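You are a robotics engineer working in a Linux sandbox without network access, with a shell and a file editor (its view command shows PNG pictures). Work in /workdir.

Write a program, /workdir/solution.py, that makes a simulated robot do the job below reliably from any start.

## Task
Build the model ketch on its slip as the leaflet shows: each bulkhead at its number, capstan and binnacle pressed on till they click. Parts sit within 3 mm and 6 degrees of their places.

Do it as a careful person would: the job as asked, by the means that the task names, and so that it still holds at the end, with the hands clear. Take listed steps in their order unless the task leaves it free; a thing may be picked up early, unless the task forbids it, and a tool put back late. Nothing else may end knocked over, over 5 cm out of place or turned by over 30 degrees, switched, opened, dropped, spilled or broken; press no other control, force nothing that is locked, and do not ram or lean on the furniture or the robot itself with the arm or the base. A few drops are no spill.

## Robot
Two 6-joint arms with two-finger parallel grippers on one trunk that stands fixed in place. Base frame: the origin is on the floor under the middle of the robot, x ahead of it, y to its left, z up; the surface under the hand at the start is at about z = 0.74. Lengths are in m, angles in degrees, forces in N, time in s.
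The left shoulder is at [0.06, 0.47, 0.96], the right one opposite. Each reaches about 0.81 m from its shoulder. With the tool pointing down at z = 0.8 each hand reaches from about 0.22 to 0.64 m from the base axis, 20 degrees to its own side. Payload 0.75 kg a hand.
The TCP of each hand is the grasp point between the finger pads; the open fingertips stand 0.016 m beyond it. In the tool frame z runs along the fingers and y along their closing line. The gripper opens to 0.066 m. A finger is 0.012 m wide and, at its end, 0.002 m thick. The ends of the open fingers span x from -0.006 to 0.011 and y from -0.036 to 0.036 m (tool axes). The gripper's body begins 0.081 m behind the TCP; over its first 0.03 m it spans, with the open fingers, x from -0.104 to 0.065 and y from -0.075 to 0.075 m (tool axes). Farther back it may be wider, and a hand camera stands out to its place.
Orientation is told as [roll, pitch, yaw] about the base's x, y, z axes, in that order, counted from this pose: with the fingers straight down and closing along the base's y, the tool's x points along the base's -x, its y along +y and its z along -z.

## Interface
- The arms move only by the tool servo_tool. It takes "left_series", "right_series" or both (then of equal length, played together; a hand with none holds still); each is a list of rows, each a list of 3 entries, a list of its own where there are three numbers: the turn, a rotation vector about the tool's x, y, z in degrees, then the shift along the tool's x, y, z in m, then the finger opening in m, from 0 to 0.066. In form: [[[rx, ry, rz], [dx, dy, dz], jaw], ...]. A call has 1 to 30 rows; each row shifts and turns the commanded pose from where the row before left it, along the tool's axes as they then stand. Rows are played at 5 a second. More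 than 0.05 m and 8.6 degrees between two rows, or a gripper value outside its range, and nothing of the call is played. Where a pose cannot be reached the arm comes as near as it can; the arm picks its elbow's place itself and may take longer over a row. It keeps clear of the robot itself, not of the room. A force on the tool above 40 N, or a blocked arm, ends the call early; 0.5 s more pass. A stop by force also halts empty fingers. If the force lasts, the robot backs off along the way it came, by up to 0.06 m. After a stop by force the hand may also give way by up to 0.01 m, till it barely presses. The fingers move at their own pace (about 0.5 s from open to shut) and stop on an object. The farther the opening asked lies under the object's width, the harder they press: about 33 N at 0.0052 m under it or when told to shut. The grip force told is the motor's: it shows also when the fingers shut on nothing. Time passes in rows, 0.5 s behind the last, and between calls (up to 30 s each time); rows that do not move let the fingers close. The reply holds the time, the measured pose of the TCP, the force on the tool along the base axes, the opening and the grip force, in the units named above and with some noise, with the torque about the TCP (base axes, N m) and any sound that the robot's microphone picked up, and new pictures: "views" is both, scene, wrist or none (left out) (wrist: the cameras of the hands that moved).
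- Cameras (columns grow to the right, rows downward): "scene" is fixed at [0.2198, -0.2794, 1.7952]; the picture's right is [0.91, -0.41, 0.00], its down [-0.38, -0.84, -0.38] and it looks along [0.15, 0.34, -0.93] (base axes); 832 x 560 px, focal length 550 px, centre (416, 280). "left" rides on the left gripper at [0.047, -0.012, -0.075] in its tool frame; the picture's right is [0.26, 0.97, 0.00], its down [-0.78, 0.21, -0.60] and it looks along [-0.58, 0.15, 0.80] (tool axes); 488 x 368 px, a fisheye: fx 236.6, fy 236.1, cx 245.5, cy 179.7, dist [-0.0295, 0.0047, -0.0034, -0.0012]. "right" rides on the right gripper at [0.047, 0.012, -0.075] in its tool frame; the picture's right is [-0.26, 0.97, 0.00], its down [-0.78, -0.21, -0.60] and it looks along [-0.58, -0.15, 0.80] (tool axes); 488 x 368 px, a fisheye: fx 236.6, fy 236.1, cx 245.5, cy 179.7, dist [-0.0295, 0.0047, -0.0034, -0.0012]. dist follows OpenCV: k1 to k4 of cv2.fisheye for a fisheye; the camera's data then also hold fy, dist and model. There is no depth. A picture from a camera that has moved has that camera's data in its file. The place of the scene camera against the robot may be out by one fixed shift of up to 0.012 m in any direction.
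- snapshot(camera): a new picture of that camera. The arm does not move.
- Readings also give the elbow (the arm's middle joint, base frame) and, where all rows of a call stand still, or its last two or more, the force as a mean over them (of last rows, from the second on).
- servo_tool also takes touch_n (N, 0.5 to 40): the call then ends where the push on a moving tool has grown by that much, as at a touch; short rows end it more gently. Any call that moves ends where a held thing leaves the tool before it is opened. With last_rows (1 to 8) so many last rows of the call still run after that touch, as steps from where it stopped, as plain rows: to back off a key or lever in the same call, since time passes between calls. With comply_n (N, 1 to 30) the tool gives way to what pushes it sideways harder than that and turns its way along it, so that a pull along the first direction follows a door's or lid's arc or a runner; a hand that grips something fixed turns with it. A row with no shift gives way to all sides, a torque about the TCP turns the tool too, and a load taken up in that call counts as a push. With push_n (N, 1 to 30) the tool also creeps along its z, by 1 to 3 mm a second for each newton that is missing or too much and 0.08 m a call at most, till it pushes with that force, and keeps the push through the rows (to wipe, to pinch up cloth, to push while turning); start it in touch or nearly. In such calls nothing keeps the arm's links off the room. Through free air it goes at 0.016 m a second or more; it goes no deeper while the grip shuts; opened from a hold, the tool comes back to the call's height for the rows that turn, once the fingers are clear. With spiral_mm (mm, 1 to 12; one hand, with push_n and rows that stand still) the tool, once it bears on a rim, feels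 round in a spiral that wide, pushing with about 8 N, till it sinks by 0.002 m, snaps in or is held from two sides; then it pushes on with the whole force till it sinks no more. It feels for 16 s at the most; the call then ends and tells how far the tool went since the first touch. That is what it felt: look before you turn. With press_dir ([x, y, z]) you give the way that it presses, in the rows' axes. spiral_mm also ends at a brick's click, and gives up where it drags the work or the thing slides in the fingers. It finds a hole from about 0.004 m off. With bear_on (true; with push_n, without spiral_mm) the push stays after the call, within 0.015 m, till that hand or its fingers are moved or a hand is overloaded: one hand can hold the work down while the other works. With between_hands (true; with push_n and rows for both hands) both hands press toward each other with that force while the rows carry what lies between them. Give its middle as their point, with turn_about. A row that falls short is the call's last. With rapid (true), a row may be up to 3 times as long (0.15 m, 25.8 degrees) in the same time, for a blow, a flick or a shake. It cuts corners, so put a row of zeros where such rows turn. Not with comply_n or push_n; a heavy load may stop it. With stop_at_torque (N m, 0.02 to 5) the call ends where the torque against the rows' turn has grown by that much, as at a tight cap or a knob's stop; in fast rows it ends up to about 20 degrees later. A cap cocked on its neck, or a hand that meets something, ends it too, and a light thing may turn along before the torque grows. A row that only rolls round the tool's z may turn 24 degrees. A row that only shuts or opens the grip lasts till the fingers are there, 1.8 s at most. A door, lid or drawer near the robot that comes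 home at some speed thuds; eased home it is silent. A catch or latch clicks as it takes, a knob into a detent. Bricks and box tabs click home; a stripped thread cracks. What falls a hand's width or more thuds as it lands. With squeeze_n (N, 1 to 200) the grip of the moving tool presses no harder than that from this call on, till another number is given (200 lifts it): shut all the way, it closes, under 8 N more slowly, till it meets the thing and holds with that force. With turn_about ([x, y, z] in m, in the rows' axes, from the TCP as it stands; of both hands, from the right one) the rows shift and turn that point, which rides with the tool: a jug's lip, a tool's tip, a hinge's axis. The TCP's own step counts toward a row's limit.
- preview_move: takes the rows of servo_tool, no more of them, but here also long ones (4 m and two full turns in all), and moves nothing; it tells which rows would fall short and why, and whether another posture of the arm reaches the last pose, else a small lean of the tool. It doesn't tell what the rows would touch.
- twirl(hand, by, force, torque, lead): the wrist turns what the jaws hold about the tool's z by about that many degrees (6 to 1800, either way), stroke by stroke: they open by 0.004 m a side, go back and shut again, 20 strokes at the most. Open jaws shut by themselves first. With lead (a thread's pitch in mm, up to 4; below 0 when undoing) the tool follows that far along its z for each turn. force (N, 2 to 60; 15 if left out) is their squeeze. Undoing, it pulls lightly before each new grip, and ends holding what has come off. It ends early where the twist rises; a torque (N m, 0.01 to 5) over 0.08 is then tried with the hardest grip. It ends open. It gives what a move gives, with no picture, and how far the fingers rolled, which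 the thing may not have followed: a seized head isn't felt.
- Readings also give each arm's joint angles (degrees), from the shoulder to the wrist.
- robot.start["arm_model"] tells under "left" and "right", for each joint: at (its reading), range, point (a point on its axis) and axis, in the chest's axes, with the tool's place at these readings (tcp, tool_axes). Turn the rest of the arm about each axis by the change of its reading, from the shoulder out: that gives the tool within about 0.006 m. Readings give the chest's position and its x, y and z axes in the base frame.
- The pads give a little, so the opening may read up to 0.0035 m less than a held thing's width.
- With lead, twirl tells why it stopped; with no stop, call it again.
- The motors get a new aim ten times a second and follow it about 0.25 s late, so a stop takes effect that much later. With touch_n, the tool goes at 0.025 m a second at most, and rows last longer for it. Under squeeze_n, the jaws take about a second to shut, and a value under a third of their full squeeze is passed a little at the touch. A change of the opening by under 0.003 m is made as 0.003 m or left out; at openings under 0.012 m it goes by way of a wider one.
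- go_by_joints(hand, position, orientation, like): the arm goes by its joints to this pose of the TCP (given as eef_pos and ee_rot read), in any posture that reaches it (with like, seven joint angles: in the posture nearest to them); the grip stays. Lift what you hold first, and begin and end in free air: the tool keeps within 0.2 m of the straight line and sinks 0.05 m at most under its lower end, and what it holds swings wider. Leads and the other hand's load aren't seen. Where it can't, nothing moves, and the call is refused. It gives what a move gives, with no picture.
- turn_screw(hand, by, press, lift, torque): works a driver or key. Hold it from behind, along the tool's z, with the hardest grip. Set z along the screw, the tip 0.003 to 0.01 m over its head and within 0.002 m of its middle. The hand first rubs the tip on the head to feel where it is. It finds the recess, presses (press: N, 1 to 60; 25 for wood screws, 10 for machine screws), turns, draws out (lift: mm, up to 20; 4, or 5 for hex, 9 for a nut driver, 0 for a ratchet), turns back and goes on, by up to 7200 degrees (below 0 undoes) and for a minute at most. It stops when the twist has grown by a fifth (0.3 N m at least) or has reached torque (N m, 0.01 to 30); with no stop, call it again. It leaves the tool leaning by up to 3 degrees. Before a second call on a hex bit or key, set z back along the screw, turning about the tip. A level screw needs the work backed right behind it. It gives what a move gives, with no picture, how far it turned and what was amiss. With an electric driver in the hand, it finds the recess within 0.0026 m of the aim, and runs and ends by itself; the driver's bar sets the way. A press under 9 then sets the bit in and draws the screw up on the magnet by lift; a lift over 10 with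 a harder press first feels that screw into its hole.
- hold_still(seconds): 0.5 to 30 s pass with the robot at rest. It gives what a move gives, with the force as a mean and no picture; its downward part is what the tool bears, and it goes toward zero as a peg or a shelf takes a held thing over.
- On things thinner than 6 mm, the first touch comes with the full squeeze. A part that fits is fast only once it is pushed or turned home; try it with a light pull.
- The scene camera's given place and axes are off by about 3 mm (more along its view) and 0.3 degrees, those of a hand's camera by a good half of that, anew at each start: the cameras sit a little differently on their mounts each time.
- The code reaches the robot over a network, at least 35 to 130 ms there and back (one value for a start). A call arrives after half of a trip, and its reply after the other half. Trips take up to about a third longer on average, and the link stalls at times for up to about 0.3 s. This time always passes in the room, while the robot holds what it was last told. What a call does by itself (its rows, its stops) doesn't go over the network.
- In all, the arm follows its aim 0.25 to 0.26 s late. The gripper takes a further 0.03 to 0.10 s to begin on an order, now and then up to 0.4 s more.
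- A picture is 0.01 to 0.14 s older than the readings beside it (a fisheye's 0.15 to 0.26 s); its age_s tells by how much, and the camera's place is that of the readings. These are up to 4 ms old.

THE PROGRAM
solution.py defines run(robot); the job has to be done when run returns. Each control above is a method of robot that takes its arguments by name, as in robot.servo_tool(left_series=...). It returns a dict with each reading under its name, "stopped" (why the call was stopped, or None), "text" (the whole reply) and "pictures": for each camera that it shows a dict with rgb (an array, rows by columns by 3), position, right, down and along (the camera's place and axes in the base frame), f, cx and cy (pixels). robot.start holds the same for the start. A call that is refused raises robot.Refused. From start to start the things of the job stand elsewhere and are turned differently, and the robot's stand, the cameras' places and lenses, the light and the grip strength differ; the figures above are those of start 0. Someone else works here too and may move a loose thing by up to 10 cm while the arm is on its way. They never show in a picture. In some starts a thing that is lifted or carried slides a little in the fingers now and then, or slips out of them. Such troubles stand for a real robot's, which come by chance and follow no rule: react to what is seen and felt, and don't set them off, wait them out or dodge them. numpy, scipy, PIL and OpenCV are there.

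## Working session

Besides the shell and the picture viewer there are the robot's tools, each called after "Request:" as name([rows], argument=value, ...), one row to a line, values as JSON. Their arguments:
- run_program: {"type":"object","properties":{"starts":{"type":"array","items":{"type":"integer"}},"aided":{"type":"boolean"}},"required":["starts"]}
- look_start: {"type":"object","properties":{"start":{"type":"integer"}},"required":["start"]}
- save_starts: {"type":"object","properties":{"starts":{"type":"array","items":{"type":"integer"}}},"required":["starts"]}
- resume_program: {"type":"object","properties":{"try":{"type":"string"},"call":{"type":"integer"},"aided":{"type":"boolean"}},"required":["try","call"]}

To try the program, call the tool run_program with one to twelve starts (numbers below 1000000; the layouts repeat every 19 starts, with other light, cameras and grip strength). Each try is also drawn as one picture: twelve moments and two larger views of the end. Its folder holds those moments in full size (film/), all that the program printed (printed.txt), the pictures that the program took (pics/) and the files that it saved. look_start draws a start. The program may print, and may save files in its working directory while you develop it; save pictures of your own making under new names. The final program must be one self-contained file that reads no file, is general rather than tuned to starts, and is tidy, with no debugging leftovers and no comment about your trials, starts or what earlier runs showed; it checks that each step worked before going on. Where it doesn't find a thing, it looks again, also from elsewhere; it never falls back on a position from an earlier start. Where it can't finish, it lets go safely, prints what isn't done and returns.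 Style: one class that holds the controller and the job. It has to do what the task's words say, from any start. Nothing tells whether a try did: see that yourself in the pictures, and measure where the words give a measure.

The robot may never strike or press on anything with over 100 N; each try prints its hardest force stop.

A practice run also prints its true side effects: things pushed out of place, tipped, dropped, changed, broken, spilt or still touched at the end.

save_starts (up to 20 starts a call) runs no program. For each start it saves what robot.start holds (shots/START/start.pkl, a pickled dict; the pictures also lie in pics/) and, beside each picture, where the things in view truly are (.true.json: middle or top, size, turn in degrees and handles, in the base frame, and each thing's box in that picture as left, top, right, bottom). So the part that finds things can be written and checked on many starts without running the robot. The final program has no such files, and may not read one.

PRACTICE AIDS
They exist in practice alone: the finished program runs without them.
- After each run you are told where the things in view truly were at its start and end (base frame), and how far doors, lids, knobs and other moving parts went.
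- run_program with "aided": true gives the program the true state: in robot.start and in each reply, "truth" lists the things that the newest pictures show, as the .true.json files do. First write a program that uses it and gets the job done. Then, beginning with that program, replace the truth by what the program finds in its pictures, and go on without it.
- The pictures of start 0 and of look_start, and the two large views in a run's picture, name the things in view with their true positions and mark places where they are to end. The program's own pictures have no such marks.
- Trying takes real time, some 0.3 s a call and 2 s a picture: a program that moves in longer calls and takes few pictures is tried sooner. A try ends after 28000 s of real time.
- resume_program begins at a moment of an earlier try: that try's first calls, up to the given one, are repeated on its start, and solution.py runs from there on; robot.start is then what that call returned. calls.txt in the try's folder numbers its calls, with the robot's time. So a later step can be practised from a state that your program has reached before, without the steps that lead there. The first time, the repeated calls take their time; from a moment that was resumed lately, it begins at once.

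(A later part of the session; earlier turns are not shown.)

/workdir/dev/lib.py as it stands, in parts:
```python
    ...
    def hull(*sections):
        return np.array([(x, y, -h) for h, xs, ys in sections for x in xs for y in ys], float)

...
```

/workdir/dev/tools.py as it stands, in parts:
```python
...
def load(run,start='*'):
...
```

Request:
run_program(starts=[400,401,402,403,404,405,416,417])

```text
start 400: the program ran to its end; ended at 1676 s after 991 calls; force stops 0; side effects: none; picture: runs/053_start400/film.png
truly, at the start (base frame, m): keel building slip middle [0.515, 0.043, 0.791], turned -96.0 degrees; bulkhead middle [0.424, 0.389, 0.773], turned 0.0 degrees; bulkhead middle [0.556, 0.388, 0.773], turned 0.0 degrees; bulkhead middle [0.336, 0.39, 0.773], turned 0.0 degrees; bulkhead middle [0.6, 0.388, 0.773], turned 0.0 degrees; bulkhead middle [0.468, 0.389, 0.773], turned 0.0 degrees; bulkhead middle [0.38, 0.39, 0.773], turned 0.0 degrees; bulkhead middle [0.512, 0.389, 0.773], turned 0.0 degrees; ship deck middle [0.46, -0.234, 0.76], turned 2.0 degrees; ship cabin middle [0.302, -0.358, 0.761], turned -25.0 degrees; dinghy middle [0.446, -0.352, 0.756], turned 64.0 degrees; short mast middle [0.551, -0.348, 0.816], turned -88.0 degrees; tall mast middle [0.601, -0.346, 0.841], turned -88.0 degrees; capstan middle [0.499, -0.365, 0.761], turned -122.0 degrees; binnacle middle [0.58, -0.397, 0.753], turned -92.0 degrees; ship fittings board middle [0.464, -0.282, 0.755], turned -88.0 degrees
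truly, at the end (base frame, m): keel building slip middle [0.505, 0.05, 0.791], turned -92.0 degrees; bulkhead middle [0.501, -0.067, 0.801], turned -93.0 degrees; bulkhead middle [0.502, -0.025, 0.801], turned 88.0 degrees; bulkhead middle [0.504, 0.017, 0.801], turned -92.0 degrees; bulkhead middle [0.505, 0.058, 0.801], turned 88.0 degrees; bulkhead middle [0.507, 0.1, 0.801], turned 88.0 degrees; bulkhead middle [0.51, 0.184, 0.801], turned -92.0 degrees; ship deck middle [0.505, 0.051, 0.838], turned -92.0 degrees; ship cabin middle [0.506, 0.086, 0.843], turned -92.0 degrees; dinghy middle [0.504, 0.03, 0.851], turned -92.0 degrees; short mast middle [0.508, 0.121, 0.864], turned -106.0 degrees; tall mast middle [0.503, -0.004, 0.889], turned -51.0 degrees; capstan middle [0.502, -0.046, 0.843], turned 166.0 degrees; binnacle middle [0.51, 0.164, 0.846], turned -129.0 degrees; bulkhead board middle [0.47, 0.389, 0.75], turned -90.0 degrees; ship fittings board middle [0.464, -0.283, 0.755], turned -88.0 degrees
deck: the slip is not where it was
The ketch is built.

start 401: the program ran to its end; ended at 1464 s after 871 calls; force stops 0; side effects: none; picture: runs/053_start401/film.png
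truly, at the start (base frame, m): keel building slip middle [0.475, 0.065, 0.791], turned 102.0 degrees; bulkhead middle [0.41, 0.365, 0.773], turned -2.0 degrees; bulkhead middle [0.542, 0.36, 0.773], turned -2.0 degrees; bulkhead middle [0.322, 0.369, 0.773], turned -2.0 degrees; bulkhead middle [0.586, 0.358, 0.773], turned -2.0 degrees; bulkhead middle [0.454, 0.364, 0.773], turned -2.0 degrees; bulkhead middle [0.366, 0.367, 0.773], turned -2.0 degrees; bulkhead middle [0.498, 0.362, 0.773], turned -2.0 degrees; ship deck middle [0.453, -0.242, 0.76], turned 0.0 degrees; ship cabin middle [0.385, -0.372, 0.761], turned -160.0 degrees; dinghy middle [0.31, -0.41, 0.753], turned -167.0 degrees; short mast middle [0.54, -0.358, 0.816], turned -90.0 degrees; tall mast middle [0.59, -0.358, 0.841], turned -90.0 degrees; capstan middle [0.452, -0.433, 0.751], turned -5.0 degrees; binnacle middle [0.516, -0.413, 0.749], turned -15.0 degrees; ship fittings board middle [0.455, -0.29, 0.755], turned -90.0 degrees
truly, at the end (base frame, m): keel building slip middle [0.47, 0.083, 0.791], turned 93.0 degrees; bulkhead middle [0.463, 0.2, 0.801], turned -87.0 degrees; bulkhead middle [0.468, 0.116, 0.801], turned -87.0 degrees; bulkhead middle [0.47, 0.074, 0.801], turned 96.0 degrees; bulkhead middle [0.473, 0.032, 0.801], turned -84.0 degrees; bulkhead middle [0.475, -0.01, 0.801], turned -85.0 degrees; bulkhead middle [0.477, -0.051, 0.801], turned 93.0 degrees; ship deck middle [0.47, 0.081, 0.838], turned 93.0 degrees; ship cabin middle [0.472, 0.046, 0.843], turned 93.0 degrees; dinghy middle [0.469, 0.102, 0.851], turned 93.0 degrees; short mast middle [0.474, 0.011, 0.864], turned -41.0 degrees; tall mast middle [0.467, 0.137, 0.889], turned -90.0 degrees; capstan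 middle [0.465, 0.179, 0.843], turned -81.0 degrees; binnacle middle [0.476, -0.031, 0.846], turned -60.0 degrees; bulkhead board middle [0.456, 0.364, 0.75], turned -92.0 degrees; ship fittings board middle [0.454, -0.29, 0.755], turned -90.0 degrees
The ketch is built.

start 402: the program ran to its end; ended at 1348 s after 834 calls; force stops 0; side effects: none; picture: runs/053_start402/film.png
truly, at the start (base frame, m): keel building slip middle [0.509, 0.045, 0.791], turned -88.0 degrees; bulkhead middle [0.427, 0.404, 0.773], turned -11.0 degrees; bulkhead middle [0.556, 0.379, 0.773], turned -11.0 degrees; bulkhead middle [0.34, 0.421, 0.773], turned -11.0 degrees; bulkhead middle [0.599, 0.37, 0.773], turned -11.0 degrees; bulkhead middle [0.47, 0.396, 0.773], turned -11.0 degrees; bulkhead middle [0.383, 0.413, 0.773], turned -11.0 degrees; bulkhead middle [0.513, 0.387, 0.773], turned -11.0 degrees; ship deck middle [0.457, -0.226, 0.76], turned 1.0 degrees; ship cabin middle [0.299, -0.379, 0.761], turned 43.0 degrees; dinghy middle [0.392, -0.341, 0.756], turned -89.0 degrees; short mast middle [0.545, -0.341, 0.816], turned -89.0 degrees; tall mast middle [0.595, -0.341, 0.841], turned -89.0 degrees; capstan middle [0.462, -0.412, 0.753], turned 167.0 degrees; binnacle middle [0.508, -0.415, 0.749], turned -86.0 degrees; ship fittings board middle [0.459, -0.274, 0.755], turned -89.0 degrees
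truly, at the end (base frame, m): keel building slip middle [0.505, 0.052, 0.791], turned -92.0 degrees; bulkhead middle [0.501, -0.065, 0.801], turned 88.0 degrees; bulkhead middle [0.503, -0.023, 0.801], turned -91.0 degrees; bulkhead middle [0.504, 0.019, 0.801], turned 89.0 degrees; bulkhead middle [0.506, 0.061, 0.801], turned -92.0 degrees; bulkhead middle [0.507, 0.103, 0.801], turned -92.0 degrees; bulkhead middle [0.51, 0.187, 0.801], turned 88.0 degrees; ship deck middle [0.505, 0.054, 0.838], turned -92.0 degrees; ship cabin middle [0.507, 0.089, 0.843], turned -92.0 degrees; dinghy middle [0.505, 0.033, 0.851], turned 88.0 degrees; short mast middle [0.508, 0.124, 0.864], turned 43.0 degrees; tall mast middle [0.503, -0.002, 0.889], turned -77.0 degrees; capstan middle [0.502, -0.044, 0.843], turned 102.0 degrees; binnacle middle [0.509, 0.166, 0.846], turned 3.0 degrees; bulkhead board middle [0.471, 0.396, 0.75], turned -101.0 degrees; ship fittings board middle [0.459, -0.274, 0.755], turned -89.0 degrees
deck: the right arm stopped short: stopped in row 5 (right hand): the held thing left the tool; the commanded pose is now the measured one
The ketch is built.

start 403: the program ran to its end; ended at 1338 s after 826 calls; force stops 0; side effects: none; picture: runs/053_start403/film.png
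truly, at the start (base frame, m): keel building slip middle [0.561, 0.032, 0.791], turned -88.0 degrees; bulkhead middle [0.416, 0.413, 0.773], turned -4.0 degrees; bulkhead middle [0.547, 0.404, 0.773], turned -4.0 degrees; bulkhead middle [0.328, 0.42, 0.773], turned -4.0 degrees; bulkhead middle [0.591, 0.401, 0.773], turned -4.0 degrees; bulkhead middle [0.46, 0.41, 0.773], turned -4.0 degrees; bulkhead middle [0.372, 0.416, 0.773], turned -4.0 degrees; bulkhead middle [0.504, 0.407, 0.773], turned -4.0 degrees; ship deck middle [0.453, -0.242, 0.76], turned 0.0 degrees; ship cabin middle [0.274, -0.334, 0.758], turned 80.0 degrees; dinghy middle [0.387, -0.356, 0.756], turned -90.0 degrees; short mast middle [0.54, -0.358, 0.816], turned -90.0 degrees; tall mast middle [0.59, -0.358, 0.841], turned -90.0 degrees; capstan middle [0.479, -0.372, 0.761], turned -132.0 degrees; binnacle middle [0.578, -0.414, 0.749], turned 141.0 degrees; ship fittings board middle [0.455, -0.29, 0.755], turned -90.0 degrees
truly, at the end (base frame, m): keel building slip middle [0.544, 0.045, 0.791], turned -86.0 degrees; bulkhead middle [0.546, 0.012, 0.801], turned -85.0 degrees; bulkhead middle [0.543, 0.054, 0.801], turned -86.0 degrees; bulkhead middle [0.54, 0.096, 0.801], turned 94.0 degrees; bulkhead middle [0.537, 0.138, 0.801], turned 94.0 degrees; bulkhead middle [0.533, 0.179, 0.801], turned -86.0 degrees; ship deck middle [0.544, 0.047, 0.838], turned -86.0 degrees; ship cabin middle [0.541, 0.081, 0.843], turned -86.0 degrees; dinghy middle [0.545, 0.026, 0.851], turned 94.0 degrees; short mast middle [0.538, 0.116, 0.864], turned 49.0 degrees; tall mast middle [0.548, -0.009, 0.889], turned -71.0 degrees; capstan middle [0.551, -0.051, 0.843], turned -96.0 degrees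; binnacle middle [0.535, 0.159, 0.846], turned -129.0 degrees; bulkhead board middle [0.46, 0.41, 0.75], turned -94.0 degrees; ship fittings board middle [0.455, -0.29, 0.755], turned -90.0 degrees
The ketch is built.

start 404: the program ran to its end; ended at 1682 s after 960 calls; force stops 0; side effects: none; picture: runs/053_start404/film.png
truly, at the start (base frame, m): keel building slip middle [0.614, 0.097, 0.791], turned -91.0 degrees; bulkhead middle [0.517, 0.43, 0.773], turned 7.0 degrees; bulkhead middle [0.648, 0.447, 0.773], turned 7.0 degrees; bulkhead middle [0.429, 0.418, 0.773], turned 7.0 degrees; bulkhead middle [0.691, 0.452, 0.773], turned 7.0 degrees; bulkhead middle [0.56, 0.435, 0.773], turned 7.0 degrees; bulkhead middle [0.473, 0.424, 0.773], turned 7.0 degrees; bulkhead middle [0.604, 0.441, 0.773], turned 7.0 degrees; ship deck middle [0.556, -0.186, 0.76], turned -1.0 degrees; ship cabin middle [0.377, -0.309, 0.758], turned 157.0 degrees; dinghy middle [0.487, -0.298, 0.756], turned -91.0 degrees; short mast middle [0.64, -0.304, 0.816], turned -91.0 degrees; tall mast middle [0.69, -0.305, 0.841], turned -91.0 degrees; capstan middle [0.557, -0.369, 0.751], turned 1.0 degrees; binnacle middle [0.608, -0.351, 0.753], turned -79.0 degrees; ship fittings board middle [0.557, -0.234, 0.755], turned -91.0 degrees
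truly, at the end (base frame, m): keel building slip middle [0.592, 0.105, 0.791], turned -96.0 degrees; bulkhead middle [0.606, 0.24, 0.801], turned -96.0 degrees; ship deck middle [0.592, 0.107, 0.838], turned -96.0 degrees; ship cabin middle [0.596, 0.142, 0.843], turned 84.0 degrees; dinghy middle [0.59, 0.087, 0.851], turned -96.0 degrees; short mast middle [0.599, 0.177, 0.864], turned -15.0 degrees; tall mast middle [0.586, 0.052, 0.889], turned -51.0 degrees; capstan middle [0.582, 0.01, 0.843], turned 150.0 degrees; binnacle middle [0.604, 0.219, 0.846], turned -150.0 degrees; bulkhead board middle [0.546, 0.447, 0.75], turned -79.0 degrees
short mast: the short mast is not where it was
The ketch is built.

start 405: the program ran to its end; ended at 1349 s after 838 calls; force stops 0; side effects: none; picture: runs/053_start405/film.png
truly, at the start (base frame, m): keel building slip middle [0.499, 0.03, 0.791], turned -87.0 degrees; bulkhead middle [0.442, 0.375, 0.773], turned 0.0 degrees; bulkhead middle [0.574, 0.375, 0.773], turned 0.0 degrees; bulkhead middle [0.354, 0.375, 0.773], turned 0.0 degrees; bulkhead middle [0.618, 0.375, 0.773], turned 0.0 degrees; bulkhead middle [0.486, 0.375, 0.773], turned 0.0 degrees; bulkhead middle [0.398, 0.375, 0.773], turned 0.0 degrees; bulkhead middle [0.53, 0.375, 0.773], turned 0.0 degrees; ship deck middle [0.45, -0.248, 0.76], turned -1.0 degrees; ship cabin middle [0.277, -0.394, 0.759], turned -50.0 degrees; dinghy middle [0.382, -0.41, 0.755], turned -72.0 degrees; short mast middle [0.536, -0.365, 0.816], turned -91.0 degrees; tall mast middle [0.586, -0.366, 0.841], turned -91.0 degrees; capstan middle [0.433, -0.38, 0.761], turned -91.0 degrees; binnacle middle [0.605, -0.414, 0.753], turned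 -61.0 degrees; bulkhead board middle [0.486, 0.375, 0.75], turned -90.0 degrees
truly, at the end (base frame, m): keel building slip middle [0.496, 0.037, 0.791], turned -88.0 degrees; bulkhead middle [0.5, -0.08, 0.801], turned -88.0 degrees; bulkhead middle [0.499, -0.038, 0.801], turned 93.0 degrees; bulkhead middle [0.498, 0.004, 0.801], turned -87.0 degrees; bulkhead middle [0.496, 0.046, 0.801], turned 92.0 degrees; bulkhead middle [0.495, 0.088, 0.801], turned 92.0 degrees; bulkhead middle [0.493, 0.13, 0.801], turned 92.0 degrees; bulkhead middle [0.492, 0.172, 0.801], turned -88.0 degrees; ship deck middle [0.496, 0.039, 0.838], turned -88.0 degrees; ship cabin middle [0.495, 0.074, 0.843], turned -88.0 degrees; dinghy middle [0.497, 0.018, 0.851], turned -88.0 degrees; short mast middle [0.494, 0.109, 0.864], turned 48.0 degrees; tall mast middle [0.498, -0.016, 0.889], turned -73.0 degrees; capstan middle [0.5, -0.059, 0.843], turned 30.0 degrees; binnacle middle [0.493, 0.151, 0.846], turned -91.0 degrees; bulkhead board middle [0.483, 0.375, 0.75], turned -90.0 degrees
The ketch is built.

start 416: the program ran to its end; ended at 1347 s after 851 calls; force stops 0; side effects: none; picture: runs/053_start416/film.png
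truly, at the start (base frame, m): keel building slip middle [0.483, 0.041, 0.791], turned -83.0 degrees; bulkhead middle [0.429, 0.401, 0.773], turned 4.0 degrees; bulkhead middle [0.56, 0.41, 0.773], turned 4.0 degrees; bulkhead middle [0.341, 0.395, 0.773], turned 4.0 degrees; bulkhead middle [0.604, 0.413, 0.773], turned 4.0 degrees; bulkhead middle [0.473, 0.404, 0.773], turned 4.0 degrees; bulkhead middle [0.385, 0.398, 0.773], turned 4.0 degrees; bulkhead middle [0.517, 0.407, 0.773], turned 4.0 degrees; ship deck middle [0.453, -0.242, 0.76], turned 0.0 degrees; ship cabin middle [0.3, -0.337, 0.761], turned 16.0 degrees; dinghy middle [0.375, -0.396, 0.756], turned 29.0 degrees; short mast middle [0.54, -0.358, 0.816], turned -90.0 degrees; tall mast middle [0.59, -0.358, 0.841], turned -90.0 degrees; capstan middle [0.438, -0.327, 0.761], turned -34.0 degrees; binnacle middle [0.521, -0.43, 0.749], turned -115.0 degrees; ship fittings board middle [0.455, -0.29, 0.755], turned -90.0 degrees
truly, at the end (base frame, m): keel building slip middle [0.475, 0.044, 0.791], turned -85.0 degrees; bulkhead middle [0.485, -0.073, 0.801], turned -85.0 degrees; bulkhead middle [0.482, -0.031, 0.801], turned 95.0 degrees; bulkhead middle [0.478, 0.011, 0.801], turned -84.0 degrees; bulkhead middle [0.475, 0.053, 0.801], turned 95.0 degrees; bulkhead middle [0.471, 0.094, 0.801], turned 95.0 degrees; bulkhead middle [0.464, 0.178, 0.801], turned -85.0 degrees; ship deck middle [0.475, 0.046, 0.838], turned -85.0 degrees; ship cabin middle [0.472, 0.081, 0.843], turned -85.0 degrees; dinghy middle [0.477, 0.025, 0.851], turned -85.0 degrees; short mast middle [0.47, 0.115, 0.864], turned 50.0 degrees; tall mast middle [0.48, -0.01, 0.889], turned -70.0 degrees; capstan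 middle [0.483, -0.052, 0.843], turned -131.0 degrees; binnacle middle [0.466, 0.157, 0.846], turned 5.0 degrees; bulkhead board middle [0.472, 0.404, 0.75], turned -86.0 degrees; ship fittings board middle [0.454, -0.29, 0.755], turned -90.0 degrees
capstan: the capstan is not where it was
The ketch is built.

start 417: the program ran to its end; ended at 1337 s after 833 calls; force stops 0; side effects: none; picture: runs/053_start417/film.png
truly, at the start (base frame, m): keel building slip middle [0.422, 0.064, 0.791], turned -113.0 degrees; bulkhead middle [0.377, 0.398, 0.773], turned -4.0 degrees; bulkhead middle [0.509, 0.389, 0.773], turned -4.0 degrees; bulkhead middle [0.289, 0.404, 0.773], turned -4.0 degrees; bulkhead middle [0.553, 0.386, 0.773], turned -4.0 degrees; bulkhead middle [0.421, 0.395, 0.773], turned -4.0 degrees; bulkhead middle [0.333, 0.401, 0.773], turned -4.0 degrees; bulkhead middle [0.465, 0.392, 0.773], turned -4.0 degrees; ship deck middle [0.378, -0.227, 0.76], turned 4.0 degrees; ship cabin middle [0.259, -0.391, 0.761], turned -82.0 degrees; dinghy middle [0.294, -0.328, 0.756], turned -144.0 degrees; short mast middle [0.473, -0.336, 0.816], turned -86.0 degrees; tall mast middle [0.523, -0.333, 0.841], turned -86.0 degrees; capstan middle [0.396, -0.362, 0.761], turned -173.0 degrees; binnacle middle [0.581, -0.333, 0.749], turned -124.0 degrees; ship fittings board middle [0.383, -0.274, 0.755], turned -86.0 degrees
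truly, at the end (base frame, m): keel building slip middle [0.397, 0.064, 0.791], turned -115.0 degrees; bulkhead middle [0.347, -0.042, 0.801], turned -115.0 degrees; bulkhead middle [0.365, -0.004, 0.801], turned 67.0 degrees; bulkhead middle [0.455, 0.185, 0.801], turned -115.0 degrees; ship deck middle [0.398, 0.066, 0.838], turned -115.0 degrees; ship cabin middle [0.413, 0.098, 0.843], turned -116.0 degrees; dinghy middle [0.389, 0.047, 0.851], turned 64.0 degrees; short mast middle [0.428, 0.128, 0.864], turned 20.0 degrees; tall mast middle [0.374, 0.015, 0.889], turned -100.0 degrees; capstan middle [0.356, -0.023, 0.843], turned 86.0 degrees; binnacle middle [0.446, 0.167, 0.846], turned -101.0 degrees; bulkhead board middle [0.426, 0.395, 0.75], turned -94.0 degrees; ship fittings board middle [0.383, -0.275, 0.755], turned -86.0 degrees
The ketch is built.
```

```bash
cd /workdir; ls runs/053_start400 runs/053_start400/film; tail -3 runs/053_start400/calls.txt | cut -c1-300; grep -c snap\\b runs/053_start*/calls.txt; ls runs/053_start400/pics | wc -l; ls runs/053_start400/pics | tail -5
```

```text
runs/053_start400:
calls.txt
film
film.png
pics
printed.txt
solution.py

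runs/053_start400/film:
00_0s.png
01_44s.png
02_104s.png
03_169s.png
04_279s.png
05_388s.png
06_599s.png
07_835s.png
08_1024s.png
09_1205s.png
10_1485s.png
11_1676s.png
989 1664.4 s snapshot
990 1670.8 s servo_tool
991 1675.8 s servo_tool
runs/053_start400/calls.txt:0
runs/053_start401/calls.txt:0
runs/053_start402/calls.txt:0
runs/053_start403/calls.txt:0
runs/053_start404/calls.txt:0
runs/053_start405/calls.txt:0
runs/053_start416/calls.txt:0
runs/053_start417/calls.txt:0
330
982_right.png
992_left.json
992_left.png
993_right.json
993_right.png
```

View /workdir/runs/053_start400/film.png

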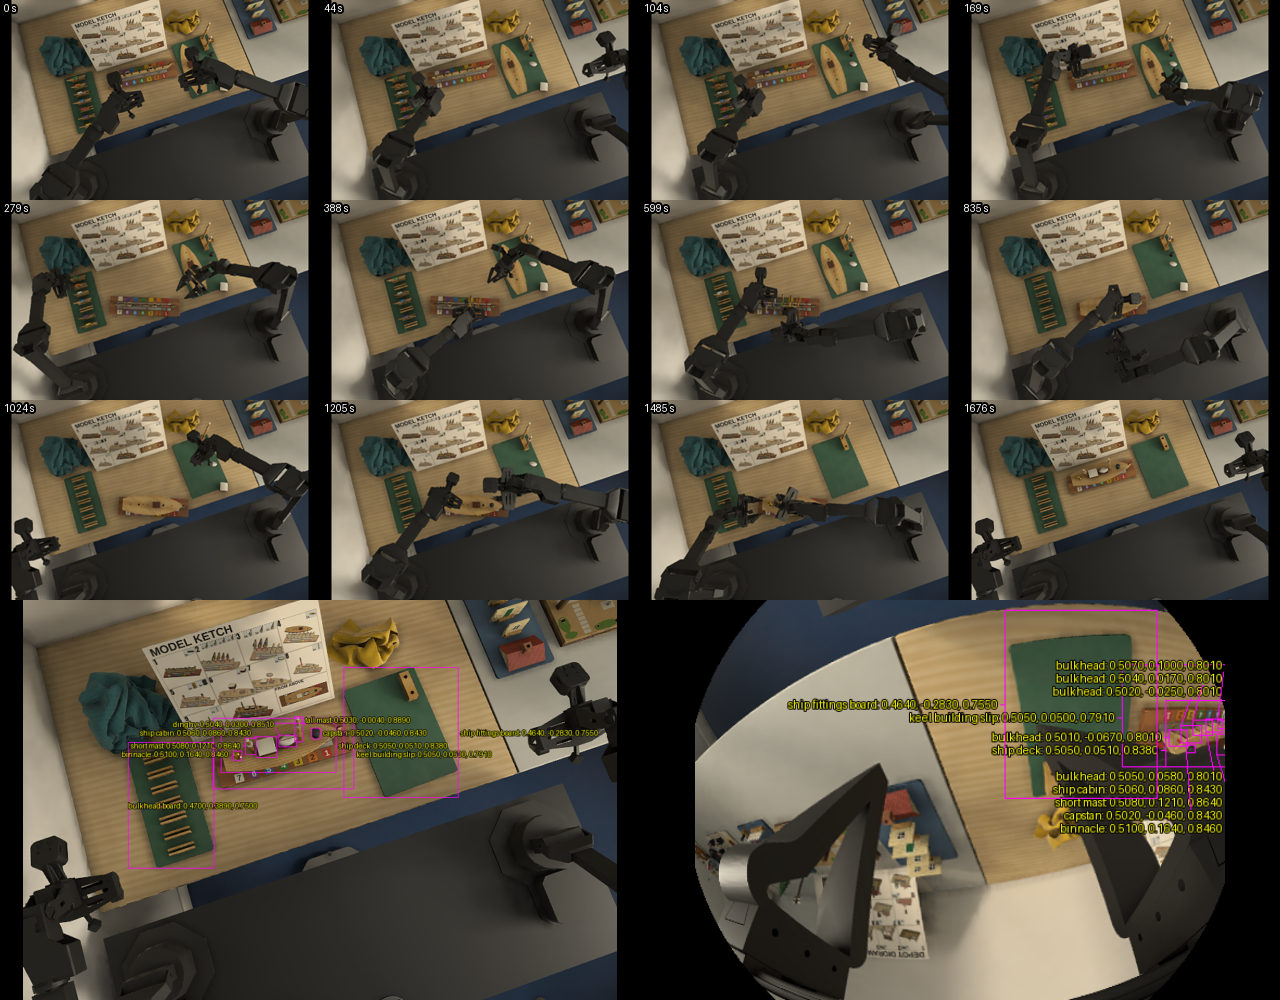

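```bash
cd /workdir && cat > dev/hull.py <<'EOF'
"""Contact sheet: for each run, the wrist picture that best shows the seven bulkheads before the deck goes on."""
import sys, glob, json, os, numpy as np, cv2
tiles=[]
for run in sorted(glob.glob(f'/workdir/runs/{sys.argv[1]}_start*')):
    pics=[]
    for f in sorted(glob.glob(run+'/pics/*.json'), key=lambda f:int(os.path.basename(f).split('_')[0])):
        n,cam=os.path.basename(f)[:-5].split('_')[:2]
        if cam in('left','right'):
            d=json.load(open(f)); pics.append((int(n),cam,np.array(d['position']),np.array(d['along']),f[:-5]+'.png'))
    hit=lambda p:p[2]+p[3]*(0.77-p[2][2])/min(p[3][2],-0.2)
    first=next(k for k,p in enumerate(pics) if p[0]>300 and p[1]=='right' and p[2][1]<-0.13 and p[3][2]<-0.6 and hit(p)[1]<-0.13 and abs(hit(p)[1]-p[2][1])<0.13)
    cand=[p for p in pics[max(first-9,0):first] if -0.1<hit(p)[1]<0.25]
    p=max(cand,key=lambda p:p[2][2]+0.01*(p[0]-pics[first][0])/10)
    im=cv2.imread(p[4]); im=np.clip(im.astype(float)*150/np.percentile(im,70),0,255).astype(np.uint8)
    cv2.putText(im,os.path.basename(run)[4:]+' #%d'%p[0],(5,18),0,0.55,(255,255,255),2); tiles.append(im)
while len(tiles)%3: tiles.append(np.zeros_like(tiles[0]))
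cv2.imwrite('/workdir/v/hull.png',np.vstack([np.hstack(tiles[k:k+3]) for k in range(0,len(tiles),3)]))
EOF
python3 dev/hull.py 053
```

```text
(no output)
```

View /workdir/v/hull.png

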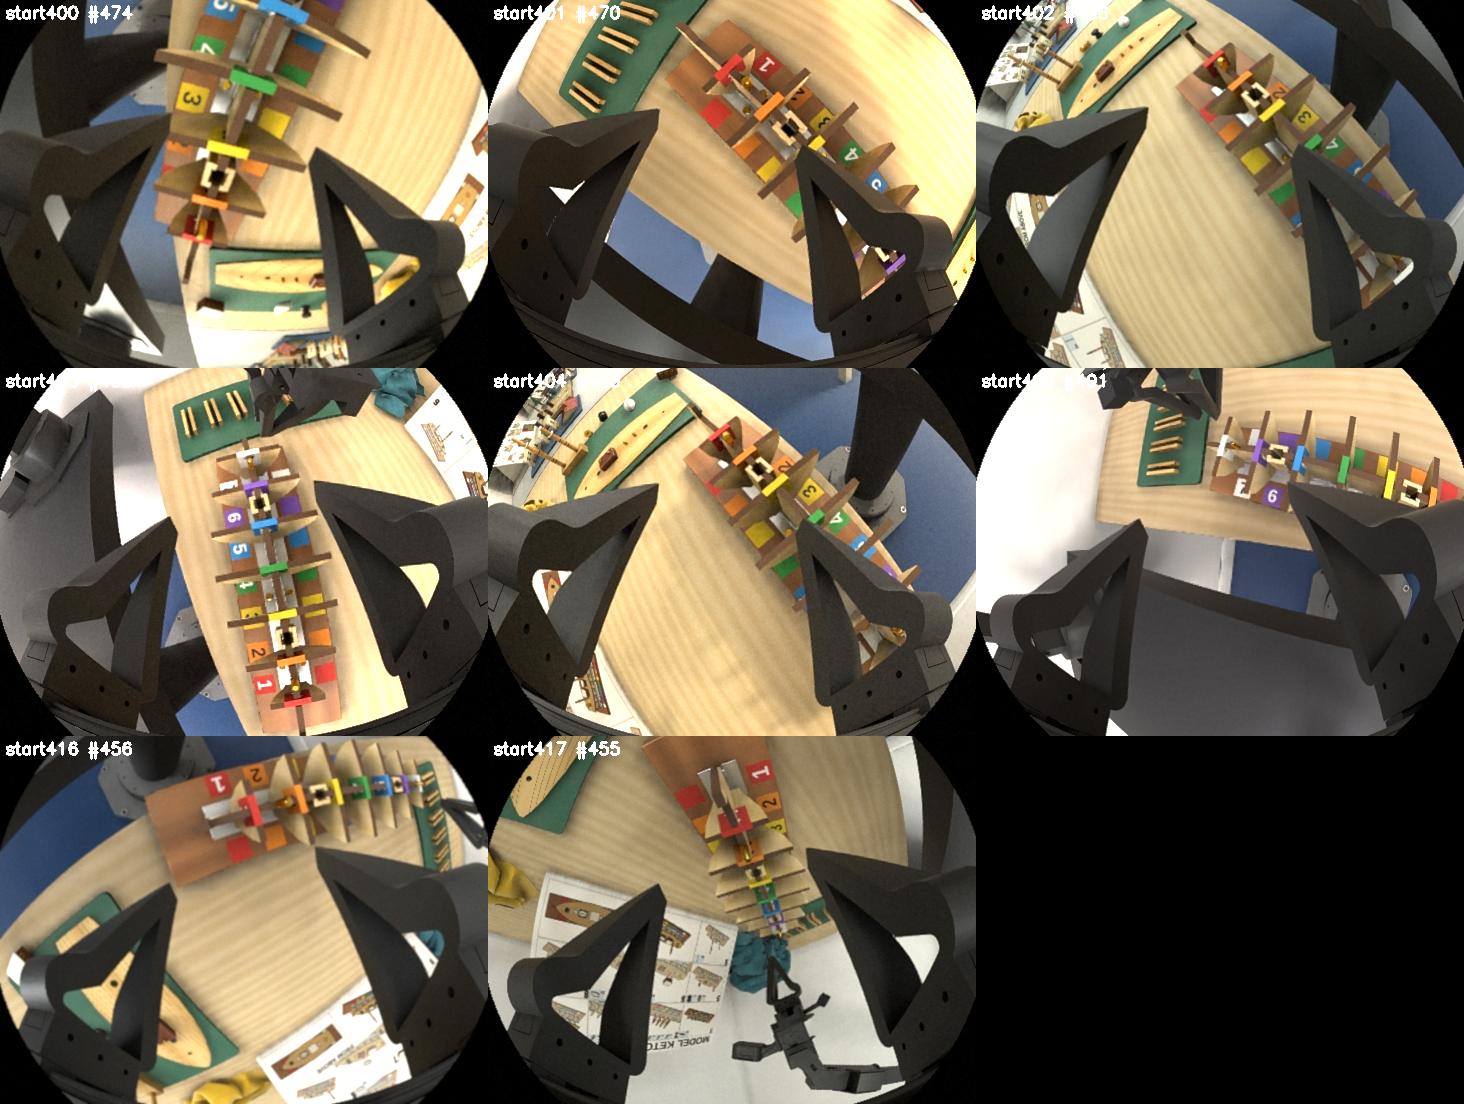

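Request:
run_program(starts=[406,407,408,409,410,411,412,418])

```text
start 406: the program ran to its end; ended at 1391 s after 848 calls; force stops 0; side effects: none; picture: runs/054_start406/film.png
truly, at the start (base frame, m): keel building slip middle [0.418, 0.085, 0.791], turned -89.0 degrees; bulkhead middle [0.375, 0.441, 0.773], turned 4.0 degrees; bulkhead middle [0.507, 0.45, 0.773], turned 4.0 degrees; bulkhead middle [0.287, 0.434, 0.773], turned 4.0 degrees; bulkhead middle [0.551, 0.453, 0.773], turned 4.0 degrees; bulkhead middle [0.419, 0.444, 0.773], turned 4.0 degrees; bulkhead middle [0.331, 0.437, 0.773], turned 4.0 degrees; bulkhead middle [0.463, 0.447, 0.773], turned 4.0 degrees; ship deck middle [0.408, -0.215, 0.76], turned -3.0 degrees; ship cabin middle [0.248, -0.35, 0.761], turned 36.0 degrees; dinghy middle [0.354, -0.297, 0.756], turned -179.0 degrees; short mast middle [0.488, -0.336, 0.816], turned -93.0 degrees; tall mast middle [0.538, -0.339, 0.841], turned -93.0 degrees; capstan middle [0.402, -0.297, 0.761], turned -93.0 degrees; binnacle middle [0.453, -0.331, 0.757], turned -89.0 degrees; ship fittings board middle [0.407, -0.263, 0.755], turned -93.0 degrees
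truly, at the end (base frame, m): keel building slip middle [0.426, 0.078, 0.791], turned -98.0 degrees; bulkhead middle [0.411, -0.038, 0.801], turned -98.0 degrees; bulkhead middle [0.417, 0.003, 0.801], turned 82.0 degrees; bulkhead middle [0.422, 0.045, 0.801], turned -98.0 degrees; bulkhead middle [0.445, 0.211, 0.801], turned -98.0 degrees; ship deck middle [0.427, 0.079, 0.838], turned -98.0 degrees; ship cabin middle [0.431, 0.114, 0.843], turned -98.0 degrees; dinghy middle [0.424, 0.059, 0.851], turned 82.0 degrees; short mast middle [0.436, 0.149, 0.864], turned 37.0 degrees; tall mast middle [0.419, 0.024, 0.889], turned -53.0 degrees; capstan middle [0.414, -0.017, 0.843], turned 66.0 degrees; binnacle middle [0.442, 0.191, 0.846], turned 143.0 degrees; bulkhead board middle [0.423, 0.444, 0.75], turned -86.0 degrees; ship fittings board middle [0.407, -0.263, 0.755], turned -93.0 degrees; hut roof middle [0.518, -0.645, 0.772], turned -90.0 degrees
The ketch is built.

start 407: the program ran to its end; ended at 1418 s after 856 calls; force stops 0; side effects: none; picture: runs/054_start407/film.png
truly, at the start (base frame, m): keel building slip middle [0.462, 0.099, 0.791], turned -74.0 degrees; bulkhead middle [0.413, 0.443, 0.773], turned 5.0 degrees; bulkhead middle [0.544, 0.454, 0.773], turned 5.0 degrees; bulkhead middle [0.325, 0.436, 0.773], turned 5.0 degrees; bulkhead middle [0.588, 0.457, 0.773], turned 5.0 degrees; bulkhead middle [0.457, 0.447, 0.773], turned 5.0 degrees; bulkhead middle [0.369, 0.439, 0.773], turned 5.0 degrees; bulkhead middle [0.501, 0.45, 0.773], turned 5.0 degrees; ship deck middle [0.453, -0.192, 0.76], turned 0.0 degrees; ship cabin middle [0.305, -0.354, 0.76], turned -22.0 degrees; dinghy middle [0.38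, -0.294, 0.756], turned 93.0 degrees; short mast middle [0.54, -0.308, 0.816], turned -90.0 degrees; tall mast middle [0.59, -0.308, 0.841], turned -90.0 degrees; capstan middle [0.411, -0.38, 0.751], turned 12.0 degrees; binnacle middle [0.475, -0.363, 0.752], turned -70.0 degrees; ship fittings board middle [0.455, -0.24, 0.755], turned -90.0 degrees
truly, at the end (base frame, m): keel building slip middle [0.456, 0.09, 0.791], turned -83.0 degrees; bulkhead middle [0.47, -0.026, 0.801], turned -83.0 degrees; bulkhead middle [0.465, 0.015, 0.801], turned 98.0 degrees; bulkhead middle [0.46, 0.057, 0.801], turned -83.0 degrees; bulkhead middle [0.455, 0.098, 0.801], turned -83.0 degrees; bulkhead middle [0.44, 0.224, 0.801], turned 97.0 degrees; ship deck middle [0.456, 0.092, 0.838], turned -83.0 degrees; ship cabin middle [0.452, 0.126, 0.843], turned -83.0 degrees; dinghy middle [0.459, 0.071, 0.851], turned -83.0 degrees; short mast middle [0.447, 0.161, 0.864], turned -67.0 degrees; tall mast middle [0.463, 0.036, 0.889], turned -65.0 degrees; capstan middle [0.468, -0.006, 0.843], turned -167.0 degrees; binnacle middle [0.442, 0.203, 0.846], turned -88.0 degrees; bulkhead board middle [0.46, 0.447, 0.75], turned -85.0 degrees; ship fittings board middle [0.455, -0.24, 0.755], turned -90.0 degrees; hut roof middle [0.568, -0.645, 0.772], turned -90.0 degrees
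The ketch is built.

start 408: the program ran to its end; ended at 1358 s after 753 calls; force stops 0; side effects: none; picture: runs/054_start408/film.png
truly, at the start (base frame, m): keel building slip middle [0.539, 0.054, 0.791], turned -93.0 degrees; bulkhead middle [0.407, 0.391, 0.773], turned 6.0 degrees; bulkhead middle [0.539, 0.404, 0.773], turned 6.0 degrees; bulkhead middle [0.32, 0.382, 0.773], turned 6.0 degrees; bulkhead middle [0.583, 0.408, 0.773], turned 6.0 degrees; bulkhead middle [0.451, 0.395, 0.773], turned 6.0 degrees; bulkhead middle [0.364, 0.386, 0.773], turned 6.0 degrees; bulkhead middle [0.495, 0.4, 0.773], turned 6.0 degrees; ship deck middle [0.435, -0.244, 0.76], turned 1.0 degrees; ship cabin middle [0.298, -0.373, 0.761], turned -18.0 degrees; dinghy middle [0.37, -0.359, 0.756], turned -89.0 degrees; short mast middle [0.523, -0.359, 0.816], turned -89.0 degrees; tall mast middle [0.573, -0.358, 0.841], turned -89.0 degrees; capstan middle [0.421, -0.376, 0.761], turned -89.0 degrees; binnacle middle [0.508, -0.435, 0.749], turned 116.0 degrees; bulkhead board middle [0.451, 0.395, 0.75], turned -84.0 degrees
truly, at the end (base frame, m): keel building slip middle [0.528, 0.028, 0.791], turned -87.0 degrees; bulkhead middle [0.534, -0.089, 0.801], turned -87.0 degrees; bulkhead middle [0.532, -0.047, 0.801], turned 95.0 degrees; bulkhead middle [0.53, -0.005, 0.801], turned -84.0 degrees; bulkhead middle [0.527, 0.037, 0.801], turned 94.0 degrees; bulkhead middle [0.525, 0.079, 0.801], turned 94.0 degrees; bulkhead middle [0.523, 0.121, 0.801], turned 94.0 degrees; bulkhead middle [0.52, 0.163, 0.801], turned 93.0 degrees; ship deck middle [0.528, 0.03, 0.838], turned -87.0 degrees; ship cabin middle [0.525, 0.065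, 0.843], turned -87.0 degrees; dinghy middle [0.254, -0.141, 0.748], turned 145.0 degrees; short mast middle [0.523, -0.359, 0.816], turned -89.0 degrees; tall mast middle [0.573, -0.358, 0.841], turned -89.0 degrees; capstan middle [0.533, -0.068, 0.843], turned 114.0 degrees; binnacle middle [0.522, 0.142, 0.846], turned 159.0 degrees; bulkhead board middle [0.449, 0.395, 0.75], turned -84.0 degrees
dinghy: the dinghy has shifted in the hand
dinghy: the fingers missed the dinghy
dinghy: the dinghy has shifted in the hand
dinghy: the dinghy has shifted in the hand
dinghy: no place to put down the dinghy
dinghy: no place to put down the dinghy
dinghy: no place to put down the dinghy
Not done: the dinghy is not in its place; the short mast is not in its place; the tall mast is not in its place

start 409: the program ran to its end; ended at 1463 s after 845 calls; force stops 0; side effects: none; picture: runs/054_start409/film.png
truly, at the start (base frame, m): keel building slip middle [0.539, 0.085, 0.791], turned -81.0 degrees; bulkhead middle [0.489, 0.427, 0.773], turned 2.0 degrees; bulkhead middle [0.621, 0.432, 0.773], turned 2.0 degrees; bulkhead middle [0.401, 0.423, 0.773], turned 2.0 degrees; bulkhead middle [0.665, 0.434, 0.773], turned 2.0 degrees; bulkhead middle [0.533, 0.429, 0.773], turned 2.0 degrees; bulkhead middle [0.445, 0.425, 0.773], turned 2.0 degrees; bulkhead middle [0.577, 0.43, 0.773], turned 2.0 degrees; ship deck middle [0.505, -0.213, 0.76], turned 4.0 degrees; ship cabin middle [0.367, -0.357, 0.761], turned 77.0 degrees; dinghy middle [0.557, -0.359, 0.756], turned 120.0 degrees; short mast middle [0.6, -0.323, 0.816], turned -86.0 degrees; tall mast middle [0.65, -0.319, 0.841], turned -86.0 degrees; capstan middle [0.451, -0.338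, 0.761], turned 138.0 degrees; binnacle middle [0.494, -0.342, 0.757], turned -34.0 degrees; bulkhead board middle [0.533, 0.429, 0.75], turned -88.0 degrees
truly, at the end (base frame, m): keel building slip middle [0.532, 0.061, 0.791], turned -86.0 degrees; bulkhead middle [0.537, -0.014, 0.801], turned 94.0 degrees; bulkhead middle [0.534, 0.027, 0.801], turned -87.0 degrees; bulkhead middle [0.531, 0.069, 0.801], turned -86.0 degrees; bulkhead middle [0.528, 0.111, 0.801], turned 94.0 degrees; bulkhead middle [0.525, 0.153, 0.801], turned 94.0 degrees; bulkhead middle [0.522, 0.195, 0.801], turned -86.0 degrees; ship deck middle [0.531, 0.062, 0.838], turned -86.0 degrees; ship cabin middle [0.529, 0.097, 0.843], turned -85.0 degrees; dinghy middle [0.533, 0.041, 0.851], turned 95.0 degrees; short mast middle [0.526, 0.132, 0.864], turned 49.0 degrees; tall mast middle [0.536, 0.006, 0.889], turned -18.0 degrees; binnacle middle [0.523, 0.174, 0.846], turned 64.0 degrees; bulkhead board middle [0.533, 0.428, 0.75], turned -88.0 degrees; ship fittings board middle [0.51, -0.261, 0.755], turned -86.0 degrees
The ketch is built.

start 410: the program ran to its end; ended at 1365 s after 807 calls; force stops 0; side effects: none; picture: runs/054_start410/film.png
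truly, at the start (base frame, m): keel building slip middle [0.5, 0.056, 0.791], turned -93.0 degrees; bulkhead middle [0.427, 0.382, 0.773], turned -7.0 degrees; bulkhead middle [0.558, 0.365, 0.773], turned -7.0 degrees; bulkhead middle [0.34, 0.392, 0.773], turned -7.0 degrees; bulkhead middle [0.601, 0.36, 0.773], turned -7.0 degrees; bulkhead middle [0.471, 0.376, 0.773], turned -7.0 degrees; bulkhead middle [0.383, 0.387, 0.773], turned -7.0 degrees; bulkhead middle [0.514, 0.371, 0.773], turned -7.0 degrees; ship deck middle [0.453, -0.242, 0.76], turned 0.0 degrees; ship cabin middle [0.282, -0.411, 0.758], turned -145.0 degrees; dinghy middle [0.432, -0.333, 0.756], turned -5.0 degrees; short mast middle [0.54, -0.358, 0.816], turned -90.0 degrees; tall mast middle [0.59, -0.358, 0.841], turned -90.0 degrees; capstan middle [0.491, -0.43, 0.751], turned 169.0 degrees; binnacle middle [0.542, -0.431, 0.749], turned -86.0 degrees; ship fittings board middle [0.455, -0.29, 0.755], turned -90.0 degrees
truly, at the end (base frame, m): keel building slip middle [0.503, 0.031, 0.791], turned -93.0 degrees; bulkhead middle [0.496, -0.086, 0.801], turned -93.0 degrees; bulkhead middle [0.498, -0.044, 0.801], turned 89.0 degrees; bulkhead middle [0.501, -0.002, 0.801], turned -91.0 degrees; bulkhead middle [0.503, 0.04, 0.801], turned 87.0 degrees; bulkhead middle [0.506, 0.082, 0.801], turned 87.0 degrees; bulkhead middle [0.51, 0.166, 0.801], turned -93.0 degrees; ship deck middle [0.502, 0.033, 0.838], turned -93.0 degrees; ship cabin middle [0.504, 0.068, 0.843], turned 87.0 degrees; dinghy middle [0.501, 0.012, 0.851], turned 86.0 degrees; short mast middle [0.507, 0.103, 0.864], turned 42.0 degrees; tall mast middle [0.499, -0.023, 0.889], turned -54.0 degrees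; capstan middle [0.497, -0.065, 0.843], turned 38.0 degrees; binnacle middle [0.509, 0.145, 0.846], turned -4.0 degrees; bulkhead board middle [0.469, 0.376, 0.75], turned -97.0 degrees; ship fittings board middle [0.454, -0.29, 0.755], turned -90.0 degrees
The ketch is built.

start 411: the program ran to its end; ended at 1388 s after 805 calls; force stops 0; side effects: none; picture: runs/054_start411/film.png
truly, at the start (base frame, m): keel building slip middle [0.495, 0.036, 0.791], turned -99.0 degrees; bulkhead middle [0.423, 0.377, 0.773], turned -4.0 degrees; bulkhead middle [0.555, 0.367, 0.773], turned -4.0 degrees; bulkhead middle [0.335, 0.384, 0.773], turned -4.0 degrees; bulkhead middle [0.599, 0.364, 0.773], turned -4.0 degrees; bulkhead middle [0.467, 0.374, 0.773], turned -4.0 degrees; bulkhead middle [0.379, 0.381, 0.773], turned -4.0 degrees; bulkhead middle [0.511, 0.371, 0.773], turned -4.0 degrees; ship deck middle [0.453, -0.242, 0.76], turned 0.0 degrees; ship cabin middle [0.322, -0.408, 0.759], turned -22.0 degrees; dinghy middle [0.387, -0.356, 0.756], turned -90.0 degrees; short mast middle [0.54, -0.358, 0.816], turned -90.0 degrees; tall mast middle [0.59, -0.358, 0.841], turned -90.0 degrees; capstan middle [0.487, -0.325, 0.761], turned -109.0 degrees; binnacle middle [0.559, -0.393, 0.757], turned 64.0 degrees; ship fittings board middle [0.455, -0.29, 0.755], turned -90.0 degrees
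truly, at the end (base frame, m): keel building slip middle [0.491, 0.029, 0.791], turned -92.0 degrees; bulkhead middle [0.487, -0.088, 0.801], turned -92.0 degrees; bulkhead middle [0.488, -0.046, 0.801], turned 88.0 degrees; bulkhead middle [0.49, -0.004, 0.801], turned -91.0 degrees; bulkhead middle [0.491, 0.038, 0.801], turned 88.0 degrees; bulkhead middle [0.493, 0.08, 0.801], turned 88.0 degrees; bulkhead middle [0.494, 0.122, 0.801], turned 88.0 degrees; bulkhead middle [0.495, 0.164, 0.801], turned -92.0 degrees; ship deck middle [0.491, 0.031, 0.838], turned -92.0 degrees; ship cabin middle [0.492, 0.065, 0.843], turned -91.0 degrees; dinghy middle [0.49, 0.009, 0.851], turned 87.0 degrees; short mast middle [0.493, 0.1, 0.864], turned -74.0 degrees; tall mast middle [0.489, -0.025, 0.889], turned -46.0 degrees; capstan middle [0.487, -0.067, 0.843], turned 38.0 degrees; binnacle middle [0.495, 0.143, 0.846], turned 112.0 degrees; bulkhead board middle [0.468, 0.374, 0.75], turned -95.0 degrees
The ketch is built.

start 412: the program ran to its end; ended at 1426 s after 875 calls; force stops 0; side effects: none; picture: runs/054_start412/film.png
truly, at the start (base frame, m): keel building slip middle [0.53, 0.114, 0.791], turned -75.0 degrees; bulkhead middle [0.468, 0.423, 0.773], turned 9.0 degrees; bulkhead middle [0.599, 0.443, 0.773], turned 9.0 degrees; bulkhead middle [0.382, 0.409, 0.773], turned 9.0 degrees; bulkhead middle [0.642, 0.45, 0.773], turned 9.0 degrees; bulkhead middle [0.512, 0.43, 0.773], turned 9.0 degrees; bulkhead middle [0.425, 0.416, 0.773], turned 9.0 degrees; bulkhead middle [0.555, 0.436, 0.773], turned 9.0 degrees; ship deck middle [0.479, -0.164, 0.76], turned 1.0 degrees; ship cabin middle [0.339, -0.338, 0.758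], turned 85.0 degrees; dinghy middle [0.415, -0.279, 0.756], turned -89.0 degrees; short mast middle [0.568, -0.278, 0.816], turned -89.0 degrees; tall mast middle [0.618, -0.277, 0.841], turned -89.0 degrees; capstan middle [0.465, -0.358, 0.753], turned -77.0 degrees; binnacle middle [0.54, -0.325, 0.755], turned -74.0 degrees; ship fittings board middle [0.482, -0.212, 0.755], turned -89.0 degrees
truly, at the end (base frame, m): keel building slip middle [0.527, 0.109, 0.791], turned -87.0 degrees; bulkhead middle [0.529, 0.076, 0.801], turned -85.0 degrees; bulkhead middle [0.526, 0.118, 0.801], turned 95.0 degrees; bulkhead middle [0.524, 0.16, 0.801], turned -87.0 degrees; bulkhead middle [0.52, 0.244, 0.801], turned -87.0 degrees; ship deck middle [0.527, 0.111, 0.838], turned -87.0 degrees; ship cabin middle [0.525, 0.146, 0.843], turned -87.0 degrees; dinghy middle [0.528, 0.09, 0.851], turned -87.0 degrees; short mast middle [0.523, 0.181, 0.864], turned -21.0 degrees; tall mast middle [0.53, 0.055, 0.889], turned 18.0 degrees; capstan middle [0.532, 0.013, 0.843], turned -125.0 degrees; binnacle middle [0.521, 0.223, 0.846], turned 47.0 degrees; bulkhead board middle [0.514, 0.43, 0.75], turned -81.0 degrees
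The ketch is built.

start 418: the program ran to its end; ended at 1934 s after 1071 calls; force stops 0; side effects: none; picture: runs/054_start418/film.png
truly, at the start (base frame, m): keel building slip middle [0.552, 0.097, 0.791], turned -87.0 degrees; bulkhead middle [0.426, 0.439, 0.773], turned -2.0 degrees; bulkhead middle [0.558, 0.435, 0.773], turned -2.0 degrees; bulkhead middle [0.338, 0.442, 0.773], turned -2.0 degrees; bulkhead middle [0.602, 0.433, 0.773], turned -2.0 degrees; bulkhead middle [0.47, 0.438, 0.773], turned -2.0 degrees; bulkhead middle [0.382, 0.44, 0.773], turned -2.0 degrees; bulkhead middle [0.514, 0.436, 0.773], turned -2.0 degrees; ship deck middle [0.453, -0.192, 0.76], turned 0.0 degrees; ship cabin middle [0.274, -0.288, 0.758], turned -47.0 degrees; dinghy middle [0.629, -0.266, 0.753], turned -90.0 degrees; short mast middle [0.54, -0.308, 0.816], turned -90.0 degrees; tall mast middle [0.59, -0.308, 0.841], turned -90.0 degrees; capstan middle [0.437, -0.324, 0.761], turned -90.0 degrees; binnacle middle [0.485, -0.292, 0.764], turned -90.0 degrees; ship fittings board middle [0.455, -0.24, 0.755], turned -90.0 degrees
truly, at the end (base frame, m): keel building slip middle [0.539, 0.091, 0.791], turned -89.0 degrees; bulkhead middle [0.54, 0.057, 0.801], turned -89.0 degrees; bulkhead middle [0.539, 0.099, 0.801], turned 91.0 degrees; bulkhead middle [0.538, 0.141, 0.801], turned 91.0 degrees; bulkhead middle [0.537, 0.183, 0.801], turned 91.0 degrees; bulkhead middle [0.536, 0.225, 0.801], turned -89.0 degrees; ship deck middle [0.539, 0.092, 0.838], turned -89.0 degrees; ship cabin middle [0.538, 0.127, 0.843], turned -89.0 degrees; dinghy middle [0.54, 0.071, 0.851], turned 91.0 degrees; short mast middle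 [0.538, 0.162, 0.864], turned -95.0 degrees; tall mast middle [0.541, 0.037, 0.889], turned -79.0 degrees; capstan middle [0.541, -0.005, 0.843], turned 67.0 degrees; binnacle middle [0.537, 0.205, 0.846], turned -1.0 degrees; bulkhead board middle [0.47, 0.438, 0.75], turned -92.0 degrees; ship fittings board middle [0.455, -0.24, 0.755], turned -90.0 degrees
dinghy: no free way for the right arm
tall mast: the tall mast is not where it was
The ketch is built.
```

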